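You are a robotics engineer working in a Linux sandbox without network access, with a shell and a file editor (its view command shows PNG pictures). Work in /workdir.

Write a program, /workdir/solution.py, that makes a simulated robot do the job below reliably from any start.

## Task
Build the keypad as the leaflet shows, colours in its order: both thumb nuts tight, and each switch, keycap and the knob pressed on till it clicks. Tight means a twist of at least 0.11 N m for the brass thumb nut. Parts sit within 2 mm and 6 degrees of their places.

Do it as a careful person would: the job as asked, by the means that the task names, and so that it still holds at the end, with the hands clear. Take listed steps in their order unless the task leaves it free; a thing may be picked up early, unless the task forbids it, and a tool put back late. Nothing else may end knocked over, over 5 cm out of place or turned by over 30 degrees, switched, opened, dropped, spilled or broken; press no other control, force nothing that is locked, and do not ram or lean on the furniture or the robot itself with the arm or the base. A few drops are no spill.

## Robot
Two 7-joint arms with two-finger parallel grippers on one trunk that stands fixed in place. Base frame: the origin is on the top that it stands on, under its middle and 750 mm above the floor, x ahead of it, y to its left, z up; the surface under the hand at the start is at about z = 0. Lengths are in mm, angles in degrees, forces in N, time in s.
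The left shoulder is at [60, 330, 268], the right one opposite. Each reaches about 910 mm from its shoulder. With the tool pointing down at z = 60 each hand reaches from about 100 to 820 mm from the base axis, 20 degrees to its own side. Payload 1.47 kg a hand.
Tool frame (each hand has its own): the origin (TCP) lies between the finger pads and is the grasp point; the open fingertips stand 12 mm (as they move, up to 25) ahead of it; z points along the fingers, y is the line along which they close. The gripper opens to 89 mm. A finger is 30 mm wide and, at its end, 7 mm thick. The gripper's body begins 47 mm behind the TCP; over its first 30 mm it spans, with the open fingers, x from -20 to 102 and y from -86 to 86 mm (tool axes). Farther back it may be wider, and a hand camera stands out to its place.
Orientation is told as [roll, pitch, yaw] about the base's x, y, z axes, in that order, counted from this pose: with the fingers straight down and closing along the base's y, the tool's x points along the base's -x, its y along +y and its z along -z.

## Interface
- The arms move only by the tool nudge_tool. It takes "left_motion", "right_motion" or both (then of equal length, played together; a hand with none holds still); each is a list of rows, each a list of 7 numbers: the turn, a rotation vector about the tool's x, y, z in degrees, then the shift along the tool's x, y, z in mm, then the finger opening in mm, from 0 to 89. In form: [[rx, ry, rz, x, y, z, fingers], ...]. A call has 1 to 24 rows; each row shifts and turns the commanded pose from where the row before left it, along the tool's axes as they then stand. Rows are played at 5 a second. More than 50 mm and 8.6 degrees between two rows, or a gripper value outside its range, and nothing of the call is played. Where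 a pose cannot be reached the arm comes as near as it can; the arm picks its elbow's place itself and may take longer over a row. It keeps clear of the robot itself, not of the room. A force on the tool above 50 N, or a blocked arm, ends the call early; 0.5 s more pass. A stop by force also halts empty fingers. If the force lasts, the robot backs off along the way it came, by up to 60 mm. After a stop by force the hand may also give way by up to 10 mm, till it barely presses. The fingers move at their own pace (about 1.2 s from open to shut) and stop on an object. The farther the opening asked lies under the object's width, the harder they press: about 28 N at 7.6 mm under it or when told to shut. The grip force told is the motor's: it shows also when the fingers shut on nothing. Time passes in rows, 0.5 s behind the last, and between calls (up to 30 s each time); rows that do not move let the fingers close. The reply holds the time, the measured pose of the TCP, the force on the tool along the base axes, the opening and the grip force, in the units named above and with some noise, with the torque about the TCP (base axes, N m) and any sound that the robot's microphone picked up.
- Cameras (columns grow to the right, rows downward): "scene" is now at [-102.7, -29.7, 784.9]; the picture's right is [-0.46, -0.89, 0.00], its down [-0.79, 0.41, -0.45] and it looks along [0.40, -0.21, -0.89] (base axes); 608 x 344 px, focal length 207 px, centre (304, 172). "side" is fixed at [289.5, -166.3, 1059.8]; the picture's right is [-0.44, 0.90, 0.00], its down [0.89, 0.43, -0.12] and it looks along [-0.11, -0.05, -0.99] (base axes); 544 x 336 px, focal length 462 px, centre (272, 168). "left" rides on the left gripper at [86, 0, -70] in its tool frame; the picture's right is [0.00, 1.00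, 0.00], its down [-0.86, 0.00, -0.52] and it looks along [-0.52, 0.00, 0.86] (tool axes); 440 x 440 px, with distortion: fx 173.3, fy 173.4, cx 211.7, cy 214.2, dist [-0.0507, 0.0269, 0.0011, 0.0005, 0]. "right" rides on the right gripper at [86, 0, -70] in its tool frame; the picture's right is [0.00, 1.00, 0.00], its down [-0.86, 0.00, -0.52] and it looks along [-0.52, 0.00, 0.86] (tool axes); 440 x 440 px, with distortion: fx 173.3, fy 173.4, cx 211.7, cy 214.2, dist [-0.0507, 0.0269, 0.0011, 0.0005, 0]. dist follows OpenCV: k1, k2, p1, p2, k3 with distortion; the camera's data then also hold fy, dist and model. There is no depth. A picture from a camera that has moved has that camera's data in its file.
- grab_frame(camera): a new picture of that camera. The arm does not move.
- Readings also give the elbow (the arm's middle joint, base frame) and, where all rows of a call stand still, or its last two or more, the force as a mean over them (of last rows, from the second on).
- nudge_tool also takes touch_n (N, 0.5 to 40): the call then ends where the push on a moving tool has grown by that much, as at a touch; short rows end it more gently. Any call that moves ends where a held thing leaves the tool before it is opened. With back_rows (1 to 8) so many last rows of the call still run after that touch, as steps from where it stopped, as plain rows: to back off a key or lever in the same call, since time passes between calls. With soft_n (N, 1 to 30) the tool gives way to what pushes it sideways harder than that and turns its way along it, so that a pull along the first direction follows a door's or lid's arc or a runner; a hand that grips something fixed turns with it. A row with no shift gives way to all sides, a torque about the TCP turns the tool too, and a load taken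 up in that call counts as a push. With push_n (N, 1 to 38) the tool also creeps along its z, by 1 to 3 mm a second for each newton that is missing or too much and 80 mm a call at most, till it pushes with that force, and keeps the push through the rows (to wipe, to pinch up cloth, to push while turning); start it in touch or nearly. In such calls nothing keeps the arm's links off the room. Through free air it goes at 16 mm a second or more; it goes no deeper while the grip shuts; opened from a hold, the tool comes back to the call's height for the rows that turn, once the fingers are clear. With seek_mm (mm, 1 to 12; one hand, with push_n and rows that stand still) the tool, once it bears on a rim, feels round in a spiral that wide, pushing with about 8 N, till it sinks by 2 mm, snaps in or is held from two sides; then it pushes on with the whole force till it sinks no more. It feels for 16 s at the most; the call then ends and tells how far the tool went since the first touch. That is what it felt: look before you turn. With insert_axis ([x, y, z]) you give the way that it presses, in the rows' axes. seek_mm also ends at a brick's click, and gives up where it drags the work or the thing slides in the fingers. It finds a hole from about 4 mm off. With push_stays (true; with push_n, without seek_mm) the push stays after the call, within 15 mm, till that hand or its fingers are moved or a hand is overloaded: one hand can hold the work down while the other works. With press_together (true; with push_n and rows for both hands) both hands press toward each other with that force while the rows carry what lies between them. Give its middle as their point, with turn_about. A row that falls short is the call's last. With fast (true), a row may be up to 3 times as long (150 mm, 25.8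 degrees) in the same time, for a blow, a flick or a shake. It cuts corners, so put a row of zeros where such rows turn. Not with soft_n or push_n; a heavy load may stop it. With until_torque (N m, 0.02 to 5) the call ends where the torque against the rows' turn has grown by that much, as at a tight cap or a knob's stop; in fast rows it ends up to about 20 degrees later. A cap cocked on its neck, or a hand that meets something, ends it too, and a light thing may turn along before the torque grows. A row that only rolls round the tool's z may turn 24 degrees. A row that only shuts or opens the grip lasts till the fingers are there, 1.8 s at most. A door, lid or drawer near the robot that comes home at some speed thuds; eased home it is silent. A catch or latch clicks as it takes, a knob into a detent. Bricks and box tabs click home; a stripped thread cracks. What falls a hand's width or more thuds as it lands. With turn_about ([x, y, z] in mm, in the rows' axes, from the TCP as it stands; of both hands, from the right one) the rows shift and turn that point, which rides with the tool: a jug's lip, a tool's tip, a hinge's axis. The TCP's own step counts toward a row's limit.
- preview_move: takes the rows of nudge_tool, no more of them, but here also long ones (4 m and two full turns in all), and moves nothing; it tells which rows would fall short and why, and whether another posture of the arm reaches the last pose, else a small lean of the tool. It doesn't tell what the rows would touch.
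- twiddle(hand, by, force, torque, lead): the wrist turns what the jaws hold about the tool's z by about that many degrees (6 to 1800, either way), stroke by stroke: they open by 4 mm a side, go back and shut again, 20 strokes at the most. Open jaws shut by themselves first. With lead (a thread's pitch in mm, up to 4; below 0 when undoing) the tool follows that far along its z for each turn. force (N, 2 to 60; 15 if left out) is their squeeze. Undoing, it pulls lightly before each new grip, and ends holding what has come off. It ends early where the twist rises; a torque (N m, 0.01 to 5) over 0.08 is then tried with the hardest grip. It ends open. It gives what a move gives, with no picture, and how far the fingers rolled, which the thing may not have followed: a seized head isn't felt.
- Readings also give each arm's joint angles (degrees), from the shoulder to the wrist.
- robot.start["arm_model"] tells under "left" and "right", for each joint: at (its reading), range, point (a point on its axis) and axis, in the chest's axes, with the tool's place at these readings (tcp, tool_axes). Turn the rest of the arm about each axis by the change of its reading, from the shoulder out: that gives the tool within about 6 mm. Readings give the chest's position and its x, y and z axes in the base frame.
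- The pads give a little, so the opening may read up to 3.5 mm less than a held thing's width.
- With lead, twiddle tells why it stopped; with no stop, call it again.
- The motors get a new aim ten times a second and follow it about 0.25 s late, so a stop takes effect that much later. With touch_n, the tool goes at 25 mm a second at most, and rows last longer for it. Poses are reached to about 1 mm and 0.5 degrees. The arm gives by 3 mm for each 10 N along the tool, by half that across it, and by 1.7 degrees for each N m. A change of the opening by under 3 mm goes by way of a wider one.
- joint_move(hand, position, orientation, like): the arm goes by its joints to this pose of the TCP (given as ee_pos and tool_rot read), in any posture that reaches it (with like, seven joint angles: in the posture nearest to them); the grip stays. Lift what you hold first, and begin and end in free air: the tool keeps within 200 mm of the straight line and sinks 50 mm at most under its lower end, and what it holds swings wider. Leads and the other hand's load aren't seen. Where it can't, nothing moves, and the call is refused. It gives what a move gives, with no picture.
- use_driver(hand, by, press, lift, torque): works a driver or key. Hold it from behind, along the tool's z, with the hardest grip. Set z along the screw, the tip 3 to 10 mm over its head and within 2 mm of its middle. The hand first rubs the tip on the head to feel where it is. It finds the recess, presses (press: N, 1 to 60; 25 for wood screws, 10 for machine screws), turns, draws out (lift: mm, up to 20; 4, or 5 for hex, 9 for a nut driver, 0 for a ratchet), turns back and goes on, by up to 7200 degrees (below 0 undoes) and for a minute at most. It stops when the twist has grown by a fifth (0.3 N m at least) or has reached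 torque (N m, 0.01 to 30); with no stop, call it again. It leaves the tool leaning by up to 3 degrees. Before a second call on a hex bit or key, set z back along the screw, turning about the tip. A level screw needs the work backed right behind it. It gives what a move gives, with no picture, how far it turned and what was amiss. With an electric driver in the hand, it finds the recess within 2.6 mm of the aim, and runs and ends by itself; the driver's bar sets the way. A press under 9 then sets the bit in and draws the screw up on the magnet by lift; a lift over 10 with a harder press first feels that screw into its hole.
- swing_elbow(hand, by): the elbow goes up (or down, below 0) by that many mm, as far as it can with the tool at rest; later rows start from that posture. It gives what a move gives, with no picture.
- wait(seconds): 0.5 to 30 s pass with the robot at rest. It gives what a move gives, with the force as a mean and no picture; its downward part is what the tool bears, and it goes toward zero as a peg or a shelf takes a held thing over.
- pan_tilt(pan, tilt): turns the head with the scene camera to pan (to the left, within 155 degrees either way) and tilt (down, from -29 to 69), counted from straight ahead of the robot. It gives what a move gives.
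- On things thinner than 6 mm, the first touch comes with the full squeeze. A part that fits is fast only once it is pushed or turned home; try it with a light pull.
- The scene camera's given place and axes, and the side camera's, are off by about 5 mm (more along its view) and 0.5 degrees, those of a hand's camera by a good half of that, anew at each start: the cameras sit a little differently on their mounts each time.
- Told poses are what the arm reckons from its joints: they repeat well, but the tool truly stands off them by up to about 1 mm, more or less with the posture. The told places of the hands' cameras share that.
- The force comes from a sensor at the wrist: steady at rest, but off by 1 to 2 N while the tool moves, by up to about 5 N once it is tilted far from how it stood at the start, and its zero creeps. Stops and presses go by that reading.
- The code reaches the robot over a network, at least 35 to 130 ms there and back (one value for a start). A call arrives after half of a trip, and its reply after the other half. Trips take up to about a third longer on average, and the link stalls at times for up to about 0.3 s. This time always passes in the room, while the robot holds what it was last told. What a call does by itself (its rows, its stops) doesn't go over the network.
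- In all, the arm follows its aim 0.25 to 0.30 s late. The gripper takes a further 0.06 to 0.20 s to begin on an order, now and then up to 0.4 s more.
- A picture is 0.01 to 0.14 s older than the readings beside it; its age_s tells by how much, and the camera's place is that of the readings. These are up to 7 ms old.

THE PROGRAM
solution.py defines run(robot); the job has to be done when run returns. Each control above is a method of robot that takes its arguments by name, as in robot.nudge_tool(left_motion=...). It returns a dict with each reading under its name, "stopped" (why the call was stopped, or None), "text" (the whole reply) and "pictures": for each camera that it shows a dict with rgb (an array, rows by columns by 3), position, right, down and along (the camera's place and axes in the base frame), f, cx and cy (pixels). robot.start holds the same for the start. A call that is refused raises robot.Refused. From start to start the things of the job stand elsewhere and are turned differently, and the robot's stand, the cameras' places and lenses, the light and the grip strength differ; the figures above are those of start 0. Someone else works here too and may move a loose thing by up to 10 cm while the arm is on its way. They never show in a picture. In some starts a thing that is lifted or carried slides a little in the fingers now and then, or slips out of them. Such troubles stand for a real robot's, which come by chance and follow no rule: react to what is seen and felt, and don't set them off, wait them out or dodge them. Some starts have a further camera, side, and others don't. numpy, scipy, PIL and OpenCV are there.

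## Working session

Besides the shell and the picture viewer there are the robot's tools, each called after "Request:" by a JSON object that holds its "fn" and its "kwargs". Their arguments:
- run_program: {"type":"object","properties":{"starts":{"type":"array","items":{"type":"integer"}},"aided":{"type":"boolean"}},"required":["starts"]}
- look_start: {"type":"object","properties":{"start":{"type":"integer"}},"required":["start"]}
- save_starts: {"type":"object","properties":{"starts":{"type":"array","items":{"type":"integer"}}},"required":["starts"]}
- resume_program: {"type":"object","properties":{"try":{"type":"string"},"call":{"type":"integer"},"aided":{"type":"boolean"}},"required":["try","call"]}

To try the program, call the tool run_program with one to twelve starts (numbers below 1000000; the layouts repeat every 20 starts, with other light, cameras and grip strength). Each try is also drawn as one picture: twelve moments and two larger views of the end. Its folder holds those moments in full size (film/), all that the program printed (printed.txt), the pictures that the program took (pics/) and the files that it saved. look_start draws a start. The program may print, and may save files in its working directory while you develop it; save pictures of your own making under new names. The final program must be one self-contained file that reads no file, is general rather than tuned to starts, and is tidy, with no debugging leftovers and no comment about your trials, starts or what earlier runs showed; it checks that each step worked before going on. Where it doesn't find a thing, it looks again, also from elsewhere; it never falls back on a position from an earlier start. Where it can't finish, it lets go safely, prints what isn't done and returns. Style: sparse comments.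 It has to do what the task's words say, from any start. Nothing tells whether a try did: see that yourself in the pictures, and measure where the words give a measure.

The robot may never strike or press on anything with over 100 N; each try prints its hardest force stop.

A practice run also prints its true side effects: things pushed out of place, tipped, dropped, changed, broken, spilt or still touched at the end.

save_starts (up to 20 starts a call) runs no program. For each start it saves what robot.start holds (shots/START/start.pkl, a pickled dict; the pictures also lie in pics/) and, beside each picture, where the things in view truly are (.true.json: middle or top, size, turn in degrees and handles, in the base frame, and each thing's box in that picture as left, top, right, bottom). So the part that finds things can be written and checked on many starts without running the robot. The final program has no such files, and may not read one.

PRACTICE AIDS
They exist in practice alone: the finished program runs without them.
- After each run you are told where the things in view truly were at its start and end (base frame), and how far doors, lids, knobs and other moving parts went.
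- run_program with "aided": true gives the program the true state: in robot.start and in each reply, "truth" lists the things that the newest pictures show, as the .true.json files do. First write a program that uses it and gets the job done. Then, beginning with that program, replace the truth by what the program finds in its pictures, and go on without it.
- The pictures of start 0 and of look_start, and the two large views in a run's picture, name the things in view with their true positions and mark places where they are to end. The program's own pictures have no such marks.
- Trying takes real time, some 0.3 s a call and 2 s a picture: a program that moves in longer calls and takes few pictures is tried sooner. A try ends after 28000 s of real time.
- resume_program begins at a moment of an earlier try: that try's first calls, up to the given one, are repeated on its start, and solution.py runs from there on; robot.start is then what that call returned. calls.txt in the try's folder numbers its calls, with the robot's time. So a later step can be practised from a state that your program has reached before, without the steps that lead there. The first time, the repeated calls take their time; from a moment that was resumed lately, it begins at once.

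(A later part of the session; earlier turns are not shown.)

```bash
cd /workdir; cat src/c_parts.py
```

```text
# ---------------------------------------------------------------- the small parts, by drawing and comparing

HUES = {'red': 0, 'yellow': 43, 'green': 135, 'blue': 218, 'purple': 275}
COLOURS = [*HUES, 'white']
MAIN, DARK, LIGHT = np.eye(3)
UPRIGHT = np.array([1, 1, 1, 0, 0, 1.])
SURE = .7


def square(half, other=None):
    return np.array([[1, 1], [-1, 1], [-1, -1], [1, -1]]) * [half, other or half]


def disc(radius):
    return np.array([spin(angle)[:2, 0] for angle in range(0, 360, 24)]) * radius * 1.007


class Shape:
    """A stack of tapered prisms (z, z, outline, outline, paint) with flat marks (z, outline, paint) on its ends."""

    def __init__(self, kind, colour, layers, marks, rests):
        self.kind, self.colour, self.rests = kind, colour, rests
        self.name = f'{colour} {kind}'
        self.round = len(layers[0][2]) > 4
        self.height = max(layer[1] for layer in layers)
        self.width = 2 * max(layer[2].max() for layer in layers)
        faces = []
        for z0, z1, low, high, paint in layers:
            low, high = np.insert(low, 2, z0, 1), np.insert(high, 2, z1, 1)
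            walls = [np.array([low[i - 1], low[i], high[i], high[i - 1]]) for i in range(len(low))]
            faces += [(face, paint, (z0 + z1) / 2) for face in (*walls, high, low[::-1])]
        for z, outline, paint in marks:
            faces.append((np.insert(outline if z else outline[::-1], 2, z, 1), paint, z or -1))
        self.points = np.vstack([face for face, _, _ in faces]) - UP * self.height / 2
        self.starts = np.cumsum([0] + [len(face) for face, _, _ in faces])
        self.normals = np.array([np.cross(face[1] - face[0], face[2] - face[1]) for face, _, _ in faces])
        self.normals /= norm(self.normals)[:, None]
        self.paints = 255 * np.array([paint for _, paint, _ in faces])
        self.levels = np.array([level for _, _, level in faces]) - self.height / 2

    def depth(self, rot):
        """How far it reaches under its middle."""
        return -(self.points @ rot[2]).min()


def switch(colour):
    stem = [(11.3, 15.2, bar, bar, MAIN) for bar in (square(2.1, .6), square(.6, 2.1))]
    return Shape('switch', colour, [(0, 1, square(5.9), square(6.8), DARK), (1, 5.4, square(6.8), square(6.8), DARK),
                                    (5.4, 6.2, square(7.5), square(7.5), MAIN), (6.2, 10.7, square(7.5), square(6.5), MAIN),
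                                    (10.7, 11.3, square(3.35), square(3.35), DARK), *stem], [], (78, 105, 137))


def keycap(colour):
    bars, slant = [square(3.75, .45), square(.45, 3.75)], spin(45)[:2, :2]
    symbol = {'green': [(disc(3.05), LIGHT)], 'red': [(square(2.8), LIGHT)], 'purple': [(square(2.7) @ slant, LIGHT)],
              'blue': [(disc(3.5), LIGHT), (disc(2.05), MAIN)], 'yellow': [(bar, DARK) for bar in bars],
              'white': [(bar @ slant, DARK) for bar in bars]}[colour]
    return Shape('keycap', colour, [(0, 10.3, square(9), square(8.2), MAIN), (10.3, 12, square(8.2), square(6.8), MAIN)],
                 [(12, *mark) for mark in symbol], (95, 180))


SHAPES = {shape.name: shape for shape in [
    *map(switch, COLOURS), *map(keycap, COLOURS),
    Shape('nut', 'brass', [(0, 3, disc(5.6), disc(5.6), MAIN), (3, 11, disc(7.6), disc(7.6), MAIN)],
          [(z, disc(2.55), DARK) for z in (0, 11)], (90, 180)),
    Shape('knob', 'black', [(0, 16, disc(10.3), disc(10.3), MAIN)], [(0, disc(3.2), DARK)], (90,))]}


class Patch:
    """The window of a view around a point."""
    ZOOM = 4
    BALL = np.array([point / norm(point) for point in np.array(list(product((-1, 0, 1), repeat=3))) if point.any()])

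    def __init__(self, view, point, mat, radius=18):
        self.view, self.eye = view, view.eye
        ball = view.project(point + radius * self.BALL)
        self.corner = ball.min(0).round()
        width, height = np.clip(ball.max(0) - self.corner + 1, 8, 90).astype(int)
        pixels = self.corner + np.stack(np.meshgrid(np.arange(width), np.arange(height)), -1)
        self.rgb = cv2.GaussianBlur(view.sample(pixels), (5, 5), .7)
        self.ramp = np.float32(3 * (pixels - self.corner) / [width, height])
        self.free = np.float32(view.sees(pixels))
        window = self.filled(cv2.convexHull(np.float32(ball))[:, 0])
        self.weight = (window * self.free).ravel()
        self.shown = self.weight.sum() / max(1, window.sum())
        self.spread = max(1.5, np.sqrt(window.sum()) / 13)
        self.light = max(40., np.percentile(self.rgb.mean(-1), 70))
        half = np.array(MAT_SIZE) / 2
        rim = np.clip(((point - mat.pos) @ mat.rot)[:2] + disc(45), -half, half)
        on_mat = cv2.GaussianBlur(self.filled(view.project(mat.pos + rim @ mat.rot.T[:2])), (5, 5), 1)
        self.zones = [zone for zone in (on_mat, 1 - on_mat) if zone.max() > .01]
        self.blank = self.robust(self.rgb - self.backdrop(self.free))

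    def filled(self, outline):
        canvas = np.zeros(self.free.shape, np.float32)
        return cv2.fillPoly(canvas, [np.int32((outline - self.corner) * 16)], 1, shift=4)

    def backdrop(self, weight):
        """The smooth ground, on and off the mat, continued from the weighted pixels."""
        ground = 0
        for zone in self.zones:
            sums = np.dstack([self.rgb, np.ones_like(zone)]) * (weight * zone ** 2)[..., None]
            sums = cv2.GaussianBlur(sums, (0, 0), self.spread) + 1e-3 * sums.mean((0, 1)) + 1e-9
            ground = ground + zone[..., None] * sums[..., :3] / sums[..., 3:]
        return ground

    def robust(self, miss):
        miss = miss.reshape(-1, 3) / self.light
        miss = miss - .5 * (miss @ np.full((3, 1), 1 / 3, np.float32))
        return miss * (self.weight / (1 + np.einsum('ij,ij->i', miss, miss) / .02) ** .25)[:, None]

    def draw(self, shape, pos, rot):
        """How much of each pixel each paint covers, and which way the main paint faces there."""
        pixels = self.view.project(pos + shape.points @ rot.T)
        pixels = np.int32(((pixels - self.corner + .5) * self.ZOOM - .5) * 16)
        eye = (self.eye - pos) @ rot
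        facing = np.einsum('ij,ij->i', eye - shape.points[shape.starts[:-1]], shape.normals) > 0
        slopes = (127 * (shape.normals @ rot.T + 1) * shape.paints[:, :1] / 255).tolist()
        paints = shape.paints.tolist()
        height, width = self.free.shape
        canvas = np.zeros((2, height * self.ZOOM, width * self.ZOOM, 3), np.uint8)
        for i in np.argsort(-abs(shape.levels - eye[2]), kind='stable'):
            if facing[i]:
                outline = pixels[shape.starts[i]:shape.starts[i + 1]]
                cv2.fillConvexPoly(canvas[0], outline, paints[i], shift=4)
                cv2.fillConvexPoly(canvas[1], outline, slopes[i], shift=4)
        return [cv2.GaussianBlur(np.float32(cv2.resize(layer, (width, height), interpolation=cv2.INTER_AREA)) / 255, (7, 7), 1)
                for layer in canvas]

    def compare(self, shape, pos, rot):
        """Misses between the picture and the part at this pose, lit as suits it best; also its main colour."""
        cover, slope = self.draw(shape, pos, rot)
        rest = np.clip(1 - cover.sum(-1), 0, 1)
        own = (self.rgb - rest[..., None] * self.backdrop(rest ** 6 * self.free)).reshape(-1, 3)
        terms = np.dstack([cover, 2 * slope - cover[..., :1], cover[..., :1] * self.ramp]).reshape(-1, 8)
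        terms[:, 3:] -= terms[:, :1] * terms[:, 3:].sum(0) / (terms[:, 0].sum() + 1e-3)
        main = {'black': .4, 'white': 1.3}.get(shape.colour, 1)
        usual = self.light * np.array([[main], [.4], [1.5], *[[0]] * 5])
        trust = np.array([[1e-3 if main == 1 else 2], [2], [.5], *[[.3]] * 3, [1], [1]])
        weighted = terms.T * self.weight
        colours = np.linalg.solve(weighted @ terms + np.diagflat(trust), weighted @ own + trust * usual)
        odd = .2 * np.sqrt(trust) * (colours - usual) / self.light
        return np.vstack([self.robust(own - np.float32(terms @ colours)), odd]), colours, rest

    def outline(self, rest):
        """Contrast across a silhouette, on its fainter sides."""
        rows, columns = np.indices(rest.shape)
        middle = [np.average(index, weights=1.001 - rest) for index in (rows, columns)]
        sectors = np.floor(np.arctan2(rows - middle[0], columns - middle[1]) * 4 / np.pi) % 8
        bands = [(rest > low) & (rest < high) & (self.free > 0) for low, high in ((.03, .3), (.7, .97))]
        steps = [norm(np.subtract(*(self.rgb[band & (sectors == i)].mean(0) for band in bands)))
                 for i in range(8) if all((band & (sectors == i)).any() for band in bands)]
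        return np.percentile(steps or [0], 20) / self.light


class Part(Body):
    """A small part; its position is the middle of its axis."""

    def __init__(self, shape, pos, rot):
        super().__init__(pos, rot)
        self.shape, self.edge, self.visits = shape, 0., 0

    @property
    def credit(self):
        return self.match * min(1, self.edge / .2)

    def misses(self, patches, change=FIXED):
        pos, rot = self.moved(change)
        return np.concatenate([patch.compare(self.shape, pos, rot)[0] for patch in patches]).ravel()

    def rate(self, patches):
        """Note what is left unexplained in the windows, and the share of its own pixels' detail that the part explains."""
        misses, self.colours, self.rests = zip(*(patch.compare(self.shape, self.pos, self.rot) for patch in patches))
        self.cost = sum(np.sum(miss ** 2) for miss in misses)
        masks = [rest.ravel() < .97 for rest in self.rests]
        left = sum(np.sum(miss[:len(mask)][mask] ** 2) for miss, mask in zip(misses, masks))
        self.match = 1 - left / sum(np.sum(patch.blank[mask] ** 2) + 1e-6 for patch, mask in zip(patches, masks))
        return self

    def fit(self, patches, slack, rounds=6):
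        probes = np.diag(slack * [.4, .4, .4, 3, 3, 3])[slack > 0]
        misses = self.misses(patches)
        for _ in range(rounds):
            slopes = np.array([self.misses(patches, probe) - self.misses(patches, -probe) for probe in probes]) / 2
            gram = slopes @ slopes.T
            step = -np.linalg.solve(gram + (.004 * np.trace(gram) + 1e-9) * np.eye(len(probes)), slopes @ misses)
            trials = [(self.misses(patches, gain * step @ probes), gain) for gain in (1, 2.2)]
            better, gain = min(trials, key=lambda trial: trial[0] @ trial[0])
            if better @ better >= misses @ misses:
                break
            misses, (self.pos, self.rot) = better, self.moved(gain * step @ probes)
            if abs(gain * step).max() < .2:
                break
        return self.rate(patches)


def patches_at(views, point, mat, count):
    patches = [Patch(view, point, mat) for view in sorted(views, key=lambda view: -view.sharpness(point))
               if view.sharpness(point) > .3 and view.sees(view.project(point[None]))[0]]
    return [patch for patch in patches if patch.shown > .6][:count]


def chroma(rgb):
    """Hue and saturation as a vector."""
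    hue, saturation, _ = cv2.cvtColor(np.float32([[rgb]]), cv2.COLOR_RGB2HSV)[0, 0]
    return saturation * spin(hue)[:2, 0]


def colour_name(rgb):
    """Name of the strongest colour among white-balanced pixels; None where all are grey."""
    rgb = rgb.reshape(-1, 3)
    strength = np.ptp(rgb, axis=1) / (rgb.max(1) + 20)
    tint = chroma(rgb[strength >= np.percentile(strength, 70)].mean(0))
    return min(HUES, key=lambda name: abs(wrap(heading(tint) - HUES[name]))) if norm(tint) > .38 else None


def bulk_map(image, known, on_mat):
    """Contrast of whatever is thicker than a line against the mat or the table under it."""
    def kernel(size):
        return cv2.getStructuringElement(cv2.MORPH_ELLIPSE, (size, size))

    contrast = np.full(known.shape, .3, np.float32)
    for zone in map(np.uint8, (on_mat, ~on_mat)):
        inside = (known & (cv2.erode(zone, kernel(7)) > 0))[..., None]
        sums = cv2.blur(cv2.blur(np.dstack([image, np.ones_like(contrast)]) * inside, (45, 45)), (45, 45))
        filled = np.where(inside, image, sums[..., :3] / (sums[..., 3:] + 1e-6))
        backdrop = np.float32(cv2.medianBlur(np.uint8(filled.clip(0, 255)), 45))
        miss = (image - backdrop) / (backdrop.mean(-1, keepdims=True) + 30)
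        contrast = np.minimum(contrast, norm(miss - .5 * miss.mean(-1, keepdims=True)) + 1 - cv2.dilate(zone, kernel(9)))
    return cv2.morphologyEx(cv2.morphologyEx(contrast * known, cv2.MORPH_CLOSE, kernel(5)), cv2.MORPH_OPEN, kernel(7))


def floor_at(mat, points, margin=0):
    return MAT_Z * mat.covers(points, *np.add(MAT_SIZE, 2 * margin))


def may_lean(part, mat):
    return part.match < SURE or floor_at(mat, part.pos, 12) != floor_at(mat, part.pos, -6)


def recognise(views, spot, mat, white, thorough):
    """The part that best explains what the views show at a spot; only a thorough search tries tipped poses."""
    patches = patches_at(views, spot, mat, 3 if thorough else 2)
    if not patches:
        return None
    view = patches[0].view
    colour = colour_name(view.sample(view.project(grid(spot - [6, 6, 0], *np.eye(3)[:2], (13, 13)))) / white)
    names = [f'{colour or "white"} {kind}' for kind in ('switch', 'keycap')]
    shapes = [SHAPES[name] for name in names + {'yellow': ['brass nut'], None: ['black knob']}.get(colour, [])]

    def guess(shape, point, rot):
        z = floor_at(mat, point) + shape.depth(rot)
        return Part(shape, point + (view.eye - point) * (z - point[2]) / (view.eye[2] - point[2]), rot).rate(patches[:1])

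    def doubt(part):
        foot = part.pos[2] - part.shape.depth(part.rot)
        hover = min(abs(foot - floor_at(mat, part.pos, margin)) for margin in (-6, 4))
        return part.cost * (1 + .08 * (part.tilt > 1) + .1 * np.clip(hover - 1.2, 0, 2))

    def best(parts, count):
        return sorted(parts, key=doubt)[:count]

    finds = []
    for shape in shapes:
        seed, = best([guess(shape, spot + [x, y, 0], spin(20)) for x, y in product((-4, 0, 4), repeat=2)], 1)
        seed, = best([guess(shape, seed.pos, spin(yaw)) for yaw in range(0, 1 if shape.round else 90, 15)], 1)
        finds.append(seed.fit(patches[:1], LEVEL).fit(patches, UPRIGHT if len(patches) > 1 else LEVEL))
    upright_part, = best(finds, 1)
    if thorough and may_lean(upright_part, mat):
        for shape in shapes:
            seeds = [guess(shape, upright_part.pos, spin(yaw) @ turn([0, tilt, 0])) for tilt in (*shape.rests, 30) for yaw in range(0, 360, 20)]
            seeds = best([seed.fit(patches[:2], LEVEL, 2) for seed in best(seeds, 8)], 2)
            finds += [part for part in (seed.fit(patches, FREE, 9) for seed in seeds) if part.tilt > 12]
    part, = best(finds, 1)
    part.edge = np.mean([patch.outline(rest) for patch, rest in zip(patches, part.rests)])
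    return part
```

```bash
cd /workdir; cat src/d_bench.py
```

```text
# ---------------------------------------------------------------- the work place

class Bench:
    """What is known of the work place, and the ways to look at it."""

    def __init__(self, robot, hand):
        self.robot, self.hand = robot, hand
        self.correction = np.zeros(6)
        self.ground = table(11, 1.)
        self.clutter = np.zeros(self.ground.shape[:2], np.float32)
        self.parts, self.high_views = [], []
        self.mat = self.case = self.keypad = self.white = None

    def snap(self):
        hand = self.hand
        picture = self.robot.grab_frame(camera=hand.side)['pictures'][hand.side]
        return View(picture, hand.pos, hand.rot, hand.width, self.correction)

    def look(self, point, z=TRAVEL_Z, back=View.MOUNT[0], yaw=None):
        """Picture of a point with the TCP about that far past it; by default from straight above."""
        options = []
        for angle, past in product(range(0, 360, 30), (0, 25, 55, 86, 110, 125)):
            pose = at_height(point, z) - past * upright(angle)[:, 0], upright(angle)
            options.append((.5 * abs(past - back) + (0 if yaw is None else abs(wrap(angle - yaw))), [pose], None, pose))
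        pose, flipped = self.hand.choose(options)
        self.hand.travel(*pose, flipped)
        return self.snap()

    def survey(self, points, z):
        """Pictures that show all the points well, as far as the arm can get to them."""
        views = []
        for point in points:
            ring = point + np.insert(disc(20), 2, 0, 1)
            if not any(view.sharpness(point) > .65 * view.sharpness(at_height(view.eye, point[2])) and view.sees(view.project(ring)).all()
                       for view in views):
                try:
                    views.append(self.look(point, z))
                except Trouble:
                    continue
        return views

    def overview(self, x=230.):
        self.high_views = self.survey([np.array([x, y, 0]) for y in range(-620, 141, 40)], 260)

    def explore(self):
        """Find the case and the mat, and calibrate the camera's mount on the case."""
        for x in (230., 300., 170.):
            self.overview(x)
            self.case, case_score = find_case(self.high_views)
            self.mat, mat_score = find_mat(self.high_views, self.case.yaw)
            if case_score > .08 and mat_score > .1:
                break
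        else:
            raise Trouble('the case is not to be seen')
        fit_edges([self.case, self.mat], self.high_views, (4, 2))
        self.hand.wall = self.mat.at(0, MAT_SIZE[1] / 2 + 9, 0)[0]
        views = self.high_views + [self.look(self.case.pos, 105, 0, self.case.yaw + angle) for angle in (180, 270, 0, 60)]
        fit_edges([self.case], views, (8, 5, 3, 2, 1.5), LEVEL, FREE)
        fit_edges([self.mat], views, (3, 2))
        greys = mosaic(views, grid(self.mat.at(-320, -80, 0), *self.mat.rot.T[:2], (640, 160), 4))
        self.white = np.median(greys, (0, 1)) / np.median(greys, (0, 1)).mean()

    def read_leaflet(self):
        """The colours of the keys, from the leaflet's view of the keypad from above."""
        slope, along = self.mat.rot @ [0, .5, .866], self.mat.rot[:, 0]
        page = grid(at_height(self.mat.at(-120, MAT_SIZE[1] / 2 + 9, 0), 3), slope, along, (110, 460), 1.)
        frame = [(0, y, 98, 3, weight) for offset, weight in ((7.5, -1), (12.5, 2), (17, -1)) for y in (-offset, offset)]
        frame += [(x, 0, 3, 24, weight) for offset, weight in ((49.5, 1), (54, -1)) for x in (-offset, offset)]
        for x, z in ((200, 100), (170, 130), (60, 100), (-80, 100)):
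            view = self.look(self.mat.at(x, 68, 0), z, 0, self.mat.yaw + 180)
            score, centre, _ = locate(-blueness(mosaic([view], page) / self.white), page, frame, (90,))
            keys = [mosaic([view], grid(centre + .46 * x * along - 3 * (slope + along), slope, along, (6.5, 6.5), .5)) for x in HOLES]
            paper = np.median(mosaic([view], grid(centre - 25 * along + 17 * slope, slope, along, (6, 50))), (0, 1)) + 1
            tints = [chroma(key.mean((0, 1)) / paper) for key in keys]
            fits = [{'white': -norm(tint), **{name: tint @ spin(hue)[:2, 0] for name, hue in HUES.items()}} for tint in tints]
            order = max(permutations(COLOURS), key=lambda order: sum(fit[name] for fit, name in zip(fits, order)))
            if score > .4 and all(fit[name] > (-.15 if name == 'white' else .8 * norm(tint)) for fit, name, tint in zip(fits, order, tints)):
                return order
        raise Trouble('the leaflet could not be read')

    def measure(self, body):
        views = [self.look(body.at(*offset, 0)) for offset in ((-80, -40), (0, 0), (80, 40))]
        if self.case.covers(body.pos, 60, 30):
            body.plain_reach = 0  # on the case only its colour tells the board's rim from the case's
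        fit_edges([body], views, (12, 8, 5, 3, 2, 1.5), FREE)
        return views

    def locate_long(self, finder):
        """Find the board or the plate from above and measure it from close by."""
        for attempt in range(4):
            if attempt or not self.high_views:
                self.overview((230., 230., 160., 290.)[attempt])
            body, _ = finder(self.high_views)
            fit_edges([body], self.high_views, (6, 4, 2), FREE * .3)
            views = self.measure(body)
            if body.match > .6:
                return body, views
        raise Trouble('a long part is not to be seen')

    def refit(self, body, views, view):
        """Add a new picture to a long part's fit; tells whether it still lay where it was."""
        probe = Body(body.pos, body.rot, body.edges, body.tint)
        fit_edges([probe], [view], (5, 3, 2))
        if probe.match < .4 or max(norm(probe.at(x, 0, 0) - body.at(x, 0, 0)) for x in (-STUD, STUD)) > 2.5:
            self.high_views = []
            return False
        fit_edges([body], views + [view], (2, 1.5), FREE)
        return True

    def lies_home(self, body, top):
        misses = [body.at(x, 0, 0) - at_height(self.case.at(x, 0, 0), top) for x in (-STUD, STUD)]
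        return body.match > .4 and np.all(np.abs(misses) < [2.5, 2.5, 5])

    def track_keypad(self, views, first_free):
        """Measure the keypad by the plate's rim and the holes that are still free."""
        keypad = self.keypad
        rim = (abs(PLATE_EDGES[:, 1]) > 10) | (abs(PLATE_EDGES[:, 0]) > 90)
        keypad.edges = PLATE_EDGES[rim | (PLATE_EDGES[:, 0] > (np.inf if first_free is None else first_free - 9))]
        fit_edges([keypad], views, (4, 2, 1.5), LEVEL * .04)

    def height_at(self, points):
        top = 24 if self.keypad is None else 50
        return np.max([floor_at(self.mat, points, 2), 24 * self.case.covers(points, 226, 66), top * self.case.covers(points, 212, 44)], 0)

    def clutter_at(self, points, image=None):
        cells = np.clip(np.int32(points - self.ground[0, 0] + .5)[..., :2], 0, np.array(self.clutter.shape) - 1)
        return (self.clutter if image is None else image)[cells[..., 0], cells[..., 1]]

    def scan(self, views, centre, reach, ignored=None):
        """Renew the map of obstacles around a point; gives the spots there that may be small parts."""
        row, column = np.int32(centre - self.ground[0, 0])[:2]
        window = np.s_[max(0, row - reach - 40):max(1, row + reach + 40), max(0, column - reach - 40):max(1, column + reach + 40)]
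        points = self.ground[window]
        image = mosaic(views, points)
        known = cv2.erode(np.uint8(image.sum(-1) > 0), np.ones((5, 5))) > 0
        known &= ~self.case.covers(points, 226, 66) & (points[..., 0] < self.hand.wall + 2)
        known &= (norm(points[..., :2] - self.hand.chain.shoulder[:2]) > 70) & (norm(points[..., :2]) > 54)
        if ignored:
            known &= ~ignored.covers(points, LENGTH + 12, WIDTH + 12)
        bulk = bulk_map(image, known, floor_at(self.mat, points) > 0)
        fresh = known & (norm((points - centre)[..., :2]) < reach)
        self.clutter[window][fresh] = bulk[fresh]
        energy = cv2.GaussianBlur(bulk, (0, 0), 5.5)
        return points[fresh & (energy == cv2.dilate(energy, np.ones((19, 19)))) & (energy > .08)]

    def search(self, centre, reach, margin):
        """List the small parts around a point, up to a margin beside the mat."""
        def wanted(points):
            return (norm((points - centre)[..., :2]) < reach) & self.mat.covers(points, *np.add(MAT_SIZE, 2 * margin))

        points = self.ground[60:280:40, ::40].copy()
        points[1::2] = points[1::2, ::-1]
        views = self.survey([point for row in points[[4, 1, 2, 3, 0, 5]] for point in row[wanted(row)]], 120)
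        spots = [spot for spot in self.scan(views, centre, reach) if wanted(spot)]
        finds = [recognise(views, spot, self.mat, self.white, False) for spot in spots]
        self.parts = [part for part in self.parts if not wanted(part.pos)] + [part for part in finds if part and part.credit > .05]

    def inspect(self, guess):
        """Look closely at a listed place and correct the list; gives the part there and its pictures."""
        self.parts.remove(guess)
        views = [self.look(guess.pos)]
        spots = [spot for spot in self.scan(views, guess.pos, 50) if norm((spot - guess.pos)[:2]) < 16]
        spot = min(spots, key=lambda spot: norm(spot - guess.pos), default=guess.pos)
        part = recognise(views, spot, self.mat, self.white, False)
        if part and spots and may_lean(part, self.mat):
            views.append(self.look(spot, 75, 0, heading(views[0].rot[:, 1])))
            part = recognise(views, spot, self.mat, self.white, True)
        if not part or part.credit < .2:
            return None, views
        part.visits = guess.visits + 1
        self.parts = [other for other in self.parts if norm(other.pos - part.pos) > 10] + [part]
        return part, views

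    def confirm(self, part, views, view):
        """Add a new picture to a small part's fit; tells whether it still lay where it was."""
        before, patch = part.pos, Patch(view, part.pos, self.mat)
        patches = patches_at(views, part.pos, self.mat, 2) + [patch]
        part.fit(patches, FREE if part.tilt > 1 else UPRIGHT)
        floor = min((0, MAT_Z), key=lambda z: abs(part.pos[2] - part.shape.height / 2 - z))
        if part.tilt < 1 and abs(part.pos[2] - part.shape.height / 2 - floor) < 2.5:
            part.pos = at_height(part.pos, floor + part.shape.height / 2)
            part.fit(patches, LEVEL)
        alone = Part(part.shape, part.pos, part.rot).fit([patch], LEVEL)
        return alone.match > .25 and norm(alone.pos - part.pos) < 1.5 and norm((part.pos - before)[:2]) < 3

    def paint(self, points, radius, value):
        for row, column in np.int32(points - self.ground[0, 0])[:, :2].tolist():
            cv2.circle(self.clutter, (column, row), radius, value, -1)

    def shun(self, pos, rot, opening):
        self.paint(pos + np.outer((-1, 1), rot[:, 1]) * (opening / 2 + 4), 4, .3)

    def forget(self, part):
        if part in self.parts:
            self.parts.remove(part)
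            self.paint(part.pos[None], 15, 0)

    def expect(self, shape, pos):
        part = Part(shape, at_height(pos, 11), np.eye(3))
        part.match = part.edge = 1
        self.parts.append(part)
        self.paint(pos[None], 10, .3)

    def find(self, name):
        """Inspect the likeliest places for a part, and search anew, ever wider, while it is at none of them."""
        shape, lost = SHAPES[name], []

        def promise(part):
            if part.shape is shape:
                return 1 + part.credit - .1 * part.visits
            alike = {part.shape.colour, shape.colour}
            unsure = not part.visits and part.match < SURE
            return part.credit * (not part.visits) * (len(alike) == 1 or unsure and alike in ({'white', 'black'}, {'yellow', 'brass'}))

        for margin in (40, 130, 130, 130):
            while max(map(promise, self.parts), default=0) > .05:
                guess = max(self.parts, key=promise)
                part, views = self.inspect(guess)
                if part and part.shape is shape:
                    return part, views
                if guess.shape is shape and guess.credit > .45 and not lost:
                    lost.append(guess)
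                    self.search(guess.pos, 130, 130)
            self.search(self.mat.pos, 600, margin if not self.parts else 130)
        raise Trouble(f'the {name} is not to be seen')

    def free_places(self, near):
        """Clear places on the mat, the nearest first."""
        crowd = cv2.dilate(self.clutter, cv2.getStructuringElement(cv2.MORPH_ELLIPSE, (57, 57)))
        points = self.ground[::20, ::20].reshape(-1, 3)
        points = points[(floor_at(self.mat, points, -22) > 0) & ~self.case.covers(points, 290, 130)]
        costs = 400 * np.maximum(.07, self.clutter_at(points, crowd)) + .05 * norm(points - near)
        return [(costs[i], at_height(points[i], MAT_Z)) for i in np.argsort(costs)[:24]]
```

```bash
cd /workdir; cat src/e_job.py
```

```text
# ---------------------------------------------------------------- gripping

BOARD_TOP, PLATE_TOP, STUD_TOP = 25.6, 30.6, 40.
# Per kind: width in the fingers, fingertips above its foot, its foot when home, the top of what it goes on, push.
FITS = {'switch': (13.5, 7.5, 25.7, PLATE_TOP, 6), 'keycap': (17.6, 4, 37, 41, 4),
        'nut': (15.5, 4, 35.5, STUD_TOP, 4), 'knob': (20.8, 6, 31.6, 45, 8)}
FINGER = np.array([[x * half, y, z] for x in np.linspace(-1, 1, 7)
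                   for half, y, z in ((13, 0, 0), (13, 7, 0), (16, 0, -4), (16, 8, -4), (16, 11, -12), (16, 17, -30))])


def board_grips(board):
    """Grips are (cost, point between the fingertips, tool axes, width, opening). The thin board is taken by its encoder."""
    return [(cost, board.at(ENCODER, 0, 1.2), board.rot @ upright(yaw), 12, 26) for yaw, cost in ((0, 0), (180, 45), (90, 70), (-90, 70))]


def plate_grips(plate):
    return [(.5 * abs(x) + 58 - opening, plate.at(x, 0, -4.3), plate.rot @ upright(yaw), WIDTH, opening)
            for x, yaw, opening in product((0, -20, 20, -45, 45, -70, 70), (0, 180), (58, 50))]


def upright_grips(part):
    """Keys are held off centre, so that the fingers will stay clear of the key that was set before."""
    width, rise = FITS[part.shape.kind][:2]
    offsets, turns = (((0,), 15), ((6, -6, 9, -9), 90))[not part.shape.round]
    foot = part.at(0, 0, rise - part.shape.height / 2)
    return [(2 * abs(offset) + 3 * (offset < 0) + 2 * (11 - gap), foot + offset * upright(yaw)[:, 0], upright(yaw), width, part.shape.width + gap)
            for yaw, offset, gap in product(part.yaw + np.arange(0, 360, turns), offsets, (11, 6))]


def lean_of(axis):
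    """Pitch of the tool that would stand this axis, given in the tool's axes, upright."""
    return np.degrees(np.arctan2(axis[0], -axis[2]))


def tipped_grips(part):
    axis = part.rot[:, 2]
    level = np.cross(axis, UP) if part.tilt < 170 else part.rot[:, 0]
    sides = [level / norm(level)] if part.shape.round else [side for side in part.rot.T[:2] if abs(side[2]) < .6]
    grips = []
    for side, sign, pitch, offset, gap in product(sides, (1, -1), (0, -15, 15), (0, -6, 6), (12, 7)):
        down = side * side[2] - UP
        down /= norm(down)
        rot = np.column_stack([np.cross(sign * side, down), sign * side, down]) @ turn([0, pitch, 0])
        lean = lean_of(axis @ rot)
        cost = 2 * abs(lean - np.clip(lean, -20, 60)) + .3 * abs(pitch) + .3 * abs(lean) + 2 * abs(offset) + 2 * (12 - gap)
        grips.append((cost, part.pos + rot @ [offset, 0, 3], rot, part.shape.width, part.shape.width + gap))
    return grips


class Job:
    def __init__(self, robot):
        self.robot = robot
        self.hand = Hand(robot, 'right')
        self.bench = Bench(robot, self.hand)
        self.held = self.source = None

    def plan(self, body, grips, goal):
        """The best grip that is clear of obstacles and lets the arm reach the goal: (body in the tool, width, opening), posture."""
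        options = []
        for cost, point, rot, width, opening in grips:
            local = FINGER + [0, opening / 2, 0]
            fingers = point + np.vstack([local, local * [1, -1, 1]]) @ rot.T
            lack = max(0, np.max(self.bench.height_at(fingers) + 1.2 - fingers[:, 2]))
            clutter = self.bench.clutter_at(fingers[fingers[:, 2] < 24 - lack])
            if lack < 4.5:
                pos = point + (lack / rot[2, 2] - tip_ahead(width)) * rot[:, 2]
                held = body.within(Body(pos, rot))
                cost += 10 * lack + 300 * clutter.max(initial=0) + 8 * clutter.sum()
                options.append((cost, [(pos, rot), (pos - 45 * rot[:, 2], rot), *goal(held)], opening, (held, width, opening)))
        return self.hand.choose(options)

    def take(self, body, grips, goal, stayed, outline):
        """Go over the best grip, make sure that the thing still lies there, and lift it."""
        hand = self.hand
        (held, width, opening), flipped = self.plan(body, grips, goal)
        pos, rot = held.tool_for(body.pos, body.rot)
        if abs(hand.opening - opening) > 3 or hand.opening < opening:
            hand.grip(opening)
        hand.travel(pos - 45 * rot[:, 2], rot, flipped)
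        if not stayed(self.bench.snap()):
            raise Trouble('it has moved')
        pos, rot = held.tool_for(body.pos, body.rot)
        hand.line(pos - 20 * rot[:, 2], rot, step=14)
        if not hand.line(pos, rot, step=5, touch_n=4) and norm(hand.pos - pos) > 2:
            hand.line(hand.aim - 30 * rot[:, 2])
            self.bench.shun(pos, rot, opening)
            raise Trouble('the fingers met something')
        held.pos += (pos - hand.pos) @ rot * [1, 0, 1]
        hand.grip(0)
        if abs(hand.width - width) > 2.5:
            hand.grip(opening)
            raise Trouble('the fingers did not get it')
        self.held, self.source, hand.load = held, body, held.pos + outline @ held.rot.T
        self.bench.forget(body)
        hand.rise(max(TRAVEL_Z, hand.pos[2] + 50))
        self.check_grip()

    def check_grip(self):
        if self.hand.width < 8:
            self.held, self.hand.load = None, np.zeros((0, 3))
            raise Trouble('it slipped out of the fingers')

    def release(self, gap=9):
        hand = self.hand
        hand.grip(hand.width + gap)
        self.held, hand.load = None, np.zeros((0, 3))

    def in_hand(self, edges=None, tint=None):
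        return Body(self.hand.pos + self.hand.rot @ self.held.pos, self.hand.rot @ self.held.rot, edges, tint)

    def set_down(self):
        """Put a long part back where it lay, a small one as upright as can be on a free place."""
        hand, held, source = self.hand, self.held, self.source
        if isinstance(source, Part):
            lean, options = lean_of(held.rot[:, 2]), []
            for (cost, place), yaw, share in product(self.bench.free_places(hand.pos), range(0, 360, 30), (1, .8, 0)):
                rot = upright(yaw) @ turn([0, share * np.clip(lean, -20, 60), 0])
                pos = at_height(place - rot @ held.pos, MAT_Z + .5)
                pos[2] -= min((FINGER + [0, 0, tip_ahead(hand.width)]) @ rot[2]).clip(max=rot[2] @ held.pos - source.shape.depth(rot @ held.rot))
                body = hand.hull(pos, rot)[0]
                if np.min(body[:, 2] - self.bench.height_at(body)) > 12:
                    options.append((cost + 4 * (1 - share) * abs(lean), [(pos, rot), (pos + 55 * UP, rot)], None, (pos, rot)))
            (pos, rot), _ = hand.choose(options)
        else:
            pos, rot = held.tool_for(source.pos, source.rot)
        hand.travel(pos + 55 * UP, rot)
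        hand.line(pos + 12 * UP, rot)
        hand.line(pos, rot, step=3, touch_n=3)
        if isinstance(source, Part):
            self.bench.expect(source.shape, self.in_hand().pos)
        self.release()
        hand.line(hand.aim - 25 * rot[:, 2] + 10 * UP, step=12)
        hand.rise()

    # ------------------------------------------------------------ board and plate

    def lay(self, finder, grips, top, thick):
        """Put the board or the plate over the studs."""
        hand, bench = self.hand, self.bench
        body, views = bench.locate_long(finder)
        if finder is find_board:
            face_encoder(body, views)
        if bench.lies_home(body, top):
            return body
        bench.scan(views, body.pos, 130, body)

        def stayed(view):
            return bench.refit(body, views, view)

        def goal(held):
            return [held.tool_for(at_height(bench.case.pos, z), bench.case.rot) for z in (top, 65)]

        bench.high_views = bench.high_views if finder is find_board else []
        self.take(body, grips(body), goal, stayed, box_edges(0, 0, LENGTH + 4, WIDTH + 4, -thick, 20)[:, :3])
        while hand.room(hand.pos, hand.rot) < 5 and hand.pos[2] < 200:
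            hand.rise(hand.pos[2] + 40)
        hand.travel(*goal(self.held)[1])
        self.check_grip()
        carried = self.in_hand(body.edges, body.tint)
        fit_edges([carried], [bench.snap()], (5, 3, 2, 1.5), FREE * .1)
        self.held = carried.within(hand)
        for x, y in ((0, 0), (.8, 0), (-.8, 0), (0, .7), (0, -.7), (1.6, 0), (-1.6, 0)):
            pos, rot = self.held.tool_for(at_height(bench.case.at(x, y, 0), STUD_TOP + thick + 3), bench.case.rot)
            hand.line(pos, rot, step=10)
            hand.line(pos - (STUD_TOP + thick + 3 - top) * UP, rot, step=2, touch_n=3)
            if self.in_hand().pos[2] < top + 3:
                break
        else:
            raise Trouble('it would not go over the studs')
        self.release(12)
        hand.rise()
        body.pos, body.rot = at_height(bench.case.pos, top), bench.case.rot
        bench.measure(body)
        if not bench.lies_home(body, top):
            bench.high_views = []
            raise Trouble('it does not lie flat on the case')
        return body

    def mount_board(self):
        self.lay(find_board, board_grips, BOARD_TOP, BOARD_THICK)

    def mount_plate(self):
        plate = self.lay(find_plate, plate_grips, PLATE_TOP, PLATE_THICK)
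        self.bench.keypad = Body(at_height(plate.pos, PLATE_TOP), spin(plate.yaw), PLATE_EDGES)

    # ------------------------------------------------------------ the small parts

    def pose_over(self, held, x, foot, shape):
        """Tool pose that brings a held part over a place of the row, the fingers' overhang toward the knob."""
        keypad = self.bench.keypad
        rot = keypad.rot @ upright(180 * (held.pos[0] < 3))
        return at_height(keypad.at(x, 0, 0), foot + shape.height / 2) - rot @ held.pos, rot

    def fetch(self, name, x):
        """Get a part into the fingers, upright; one that lies tipped is first stood up."""
        bench = self.bench
        for _ in range(5):
            part, views = bench.find(name)
            outline = part.shape.points[::8]

            def stayed(view):
                return bench.confirm(part, views, view)

            if part.tilt < 8:
                return self.take(part, upright_grips(part), lambda held: [self.pose_over(held, x, 35, part.shape)], stayed, outline)
            self.take(part, tipped_grips(part), lambda held: [], stayed, outline)
            self.set_down()
        raise Trouble('it would not stand upright')

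    def foot_height(self):
        return self.in_hand().pos[2] - self.source.shape.height / 2

    def bring(self, name, x):
        """Fetch a part and lower it softly into its place."""
        hand, bench, shape = self.hand, self.bench, SHAPES[name]
        _, _, home, entry, force = FITS[shape.kind]
        self.fetch(name, x)
        pos, rot = self.pose_over(self.held, x, 62, shape)
        views = []
        for place in (pos - 70 * rot[:, 0], pos):
            if hand.strain(place, rot, hand.flipped) < np.inf:
                hand.travel(place, rot)
                self.check_grip()
                views.append(bench.snap())
        bench.track_keypad(views, x if shape.kind in ('switch', 'nut') else None)
        self.check_hold(views)
        hand.line(*self.pose_over(self.held, x, entry + 8, shape), step=12)
        hand.line(*self.pose_over(self.held, x, entry + 2, shape), step=4)
        self.check_grip()
        hand.sounds.clear()
        hand.push(force, 12)
        for _ in range(2):
            if self.foot_height() > home + 2.5 and not self.clicked:
                hand.push(*((force, 8) if shape.kind == 'keycap' else (9, 8)), **({} if shape.kind == 'keycap' else {'seek_mm': 3}))
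        if self.foot_height() > home + 2.5 and not self.clicked:
            hand.push(1, 3)
            raise Trouble('it would not go in')
        hand.push(1, 3)

    def check_hold(self, views):
        pass

    @property
    def clicked(self):
        return [sound for sound in self.hand.sounds if sound in ('snap', 'pop')][-1:] == ['snap']

    def snap_on(self, name, x):
        """Set a switch, a keycap or the knob, and press on it with shut fingers till it clicks."""
        hand, shape = self.hand, SHAPES[name]
        self.bring(name, x)
        held, outline, home = self.held, hand.load, FITS[shape.kind][2]
        self.release()
        hand.line(hand.aim + (shape.height + 3) * UP, step=10)
        for force in (12, 16):
            if not self.clicked:
                hand.grip(0)
                pos, rot = self.pose_over(held, x, home, shape)
                hand.sync()
                hand.line(at_height(pos, home + shape.height + 4 + tip_ahead(0)), rot, step=8)
                hand.push(4, 5)
                hand.push(force, 6)
                hand.push(1, 4)
                hand.line(hand.aim + 8 * UP)
        if not self.clicked:
            hand.grip(shape.width + 9)
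            hand.sync()
            hand.line(*self.pose_over(held, x, home + 1, shape), step=5, touch_n=4)
            hand.grip(0)
            self.held, hand.load = held, outline
            raise Trouble('it did not click')
        hand.rise()

    def roll_to(self, angle, **options):
        by = angle - self.hand.joints[6]
        count = int(abs(by) / 24) + 1
        self.hand.rows([np.array([0, 0, by / count, 0, 0, 0])] * count, **options)
        return by

    def screw_on(self, x):
        """Run a thumb nut down its stud in long strokes of the wrist, then tighten it."""
        hand = self.hand
        self.bring('brass nut', x)
        held, turned = self.held, 0
        for _ in range(10):
            turned = self.roll_to(168, until_torque=.08)
            if 'torque' in hand.stopped:
                break
            hand.grip(26)
            hand.line(hand.aim - turned / 380 * UP)
            self.roll_to(-168)
            hand.grip(0)
        reply = self.robot.twiddle(hand=hand.side, by=720, force=15, torque=.17, lead=1.)
        hand.read(reply)
        hand.sync()
        foot = self.foot_height()
        self.release(0)
        hand.rise()
        if 'rose to the torque' not in reply['text'] or foot > PLATE_TOP + 2.5:
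            raise Trouble('it did not get tight')

    # ------------------------------------------------------------ the whole job

    def recover(self):
        """Lift the hand and put down what it holds."""
        self.hand.sync()
        self.hand.rise()
        if self.held and self.hand.width < 8:
            self.held, self.hand.load = None, np.zeros((0, 3))
        if self.held:
            self.set_down()

    def attempt(self, title, step, *arguments):
        for _ in range(6):
            try:
                return step(*arguments)
            except (Trouble, self.robot.Refused) as error:
                print(f'{title}: {error}')
                self.recover()
        raise Trouble(title)

    def build(self):
        Hand(self.robot, 'left').park()
        self.attempt('finding the case', self.bench.explore)
        order = self.attempt('reading the leaflet', self.bench.read_leaflet)
        self.attempt('the board', self.mount_board)
        self.attempt('the plate', self.mount_plate)
        for x in (-STUD, STUD):
            self.attempt('a thumb nut', self.screw_on, x)
        for name, x in [(f'{colour} {kind}', x) for kind in ('switch', 'keycap') for colour, x in zip(order, HOLES)] + [('black knob', ENCODER)]:
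            self.attempt(f'the {name}', self.snap_on, name, x)
        self.hand.rise(200)
```

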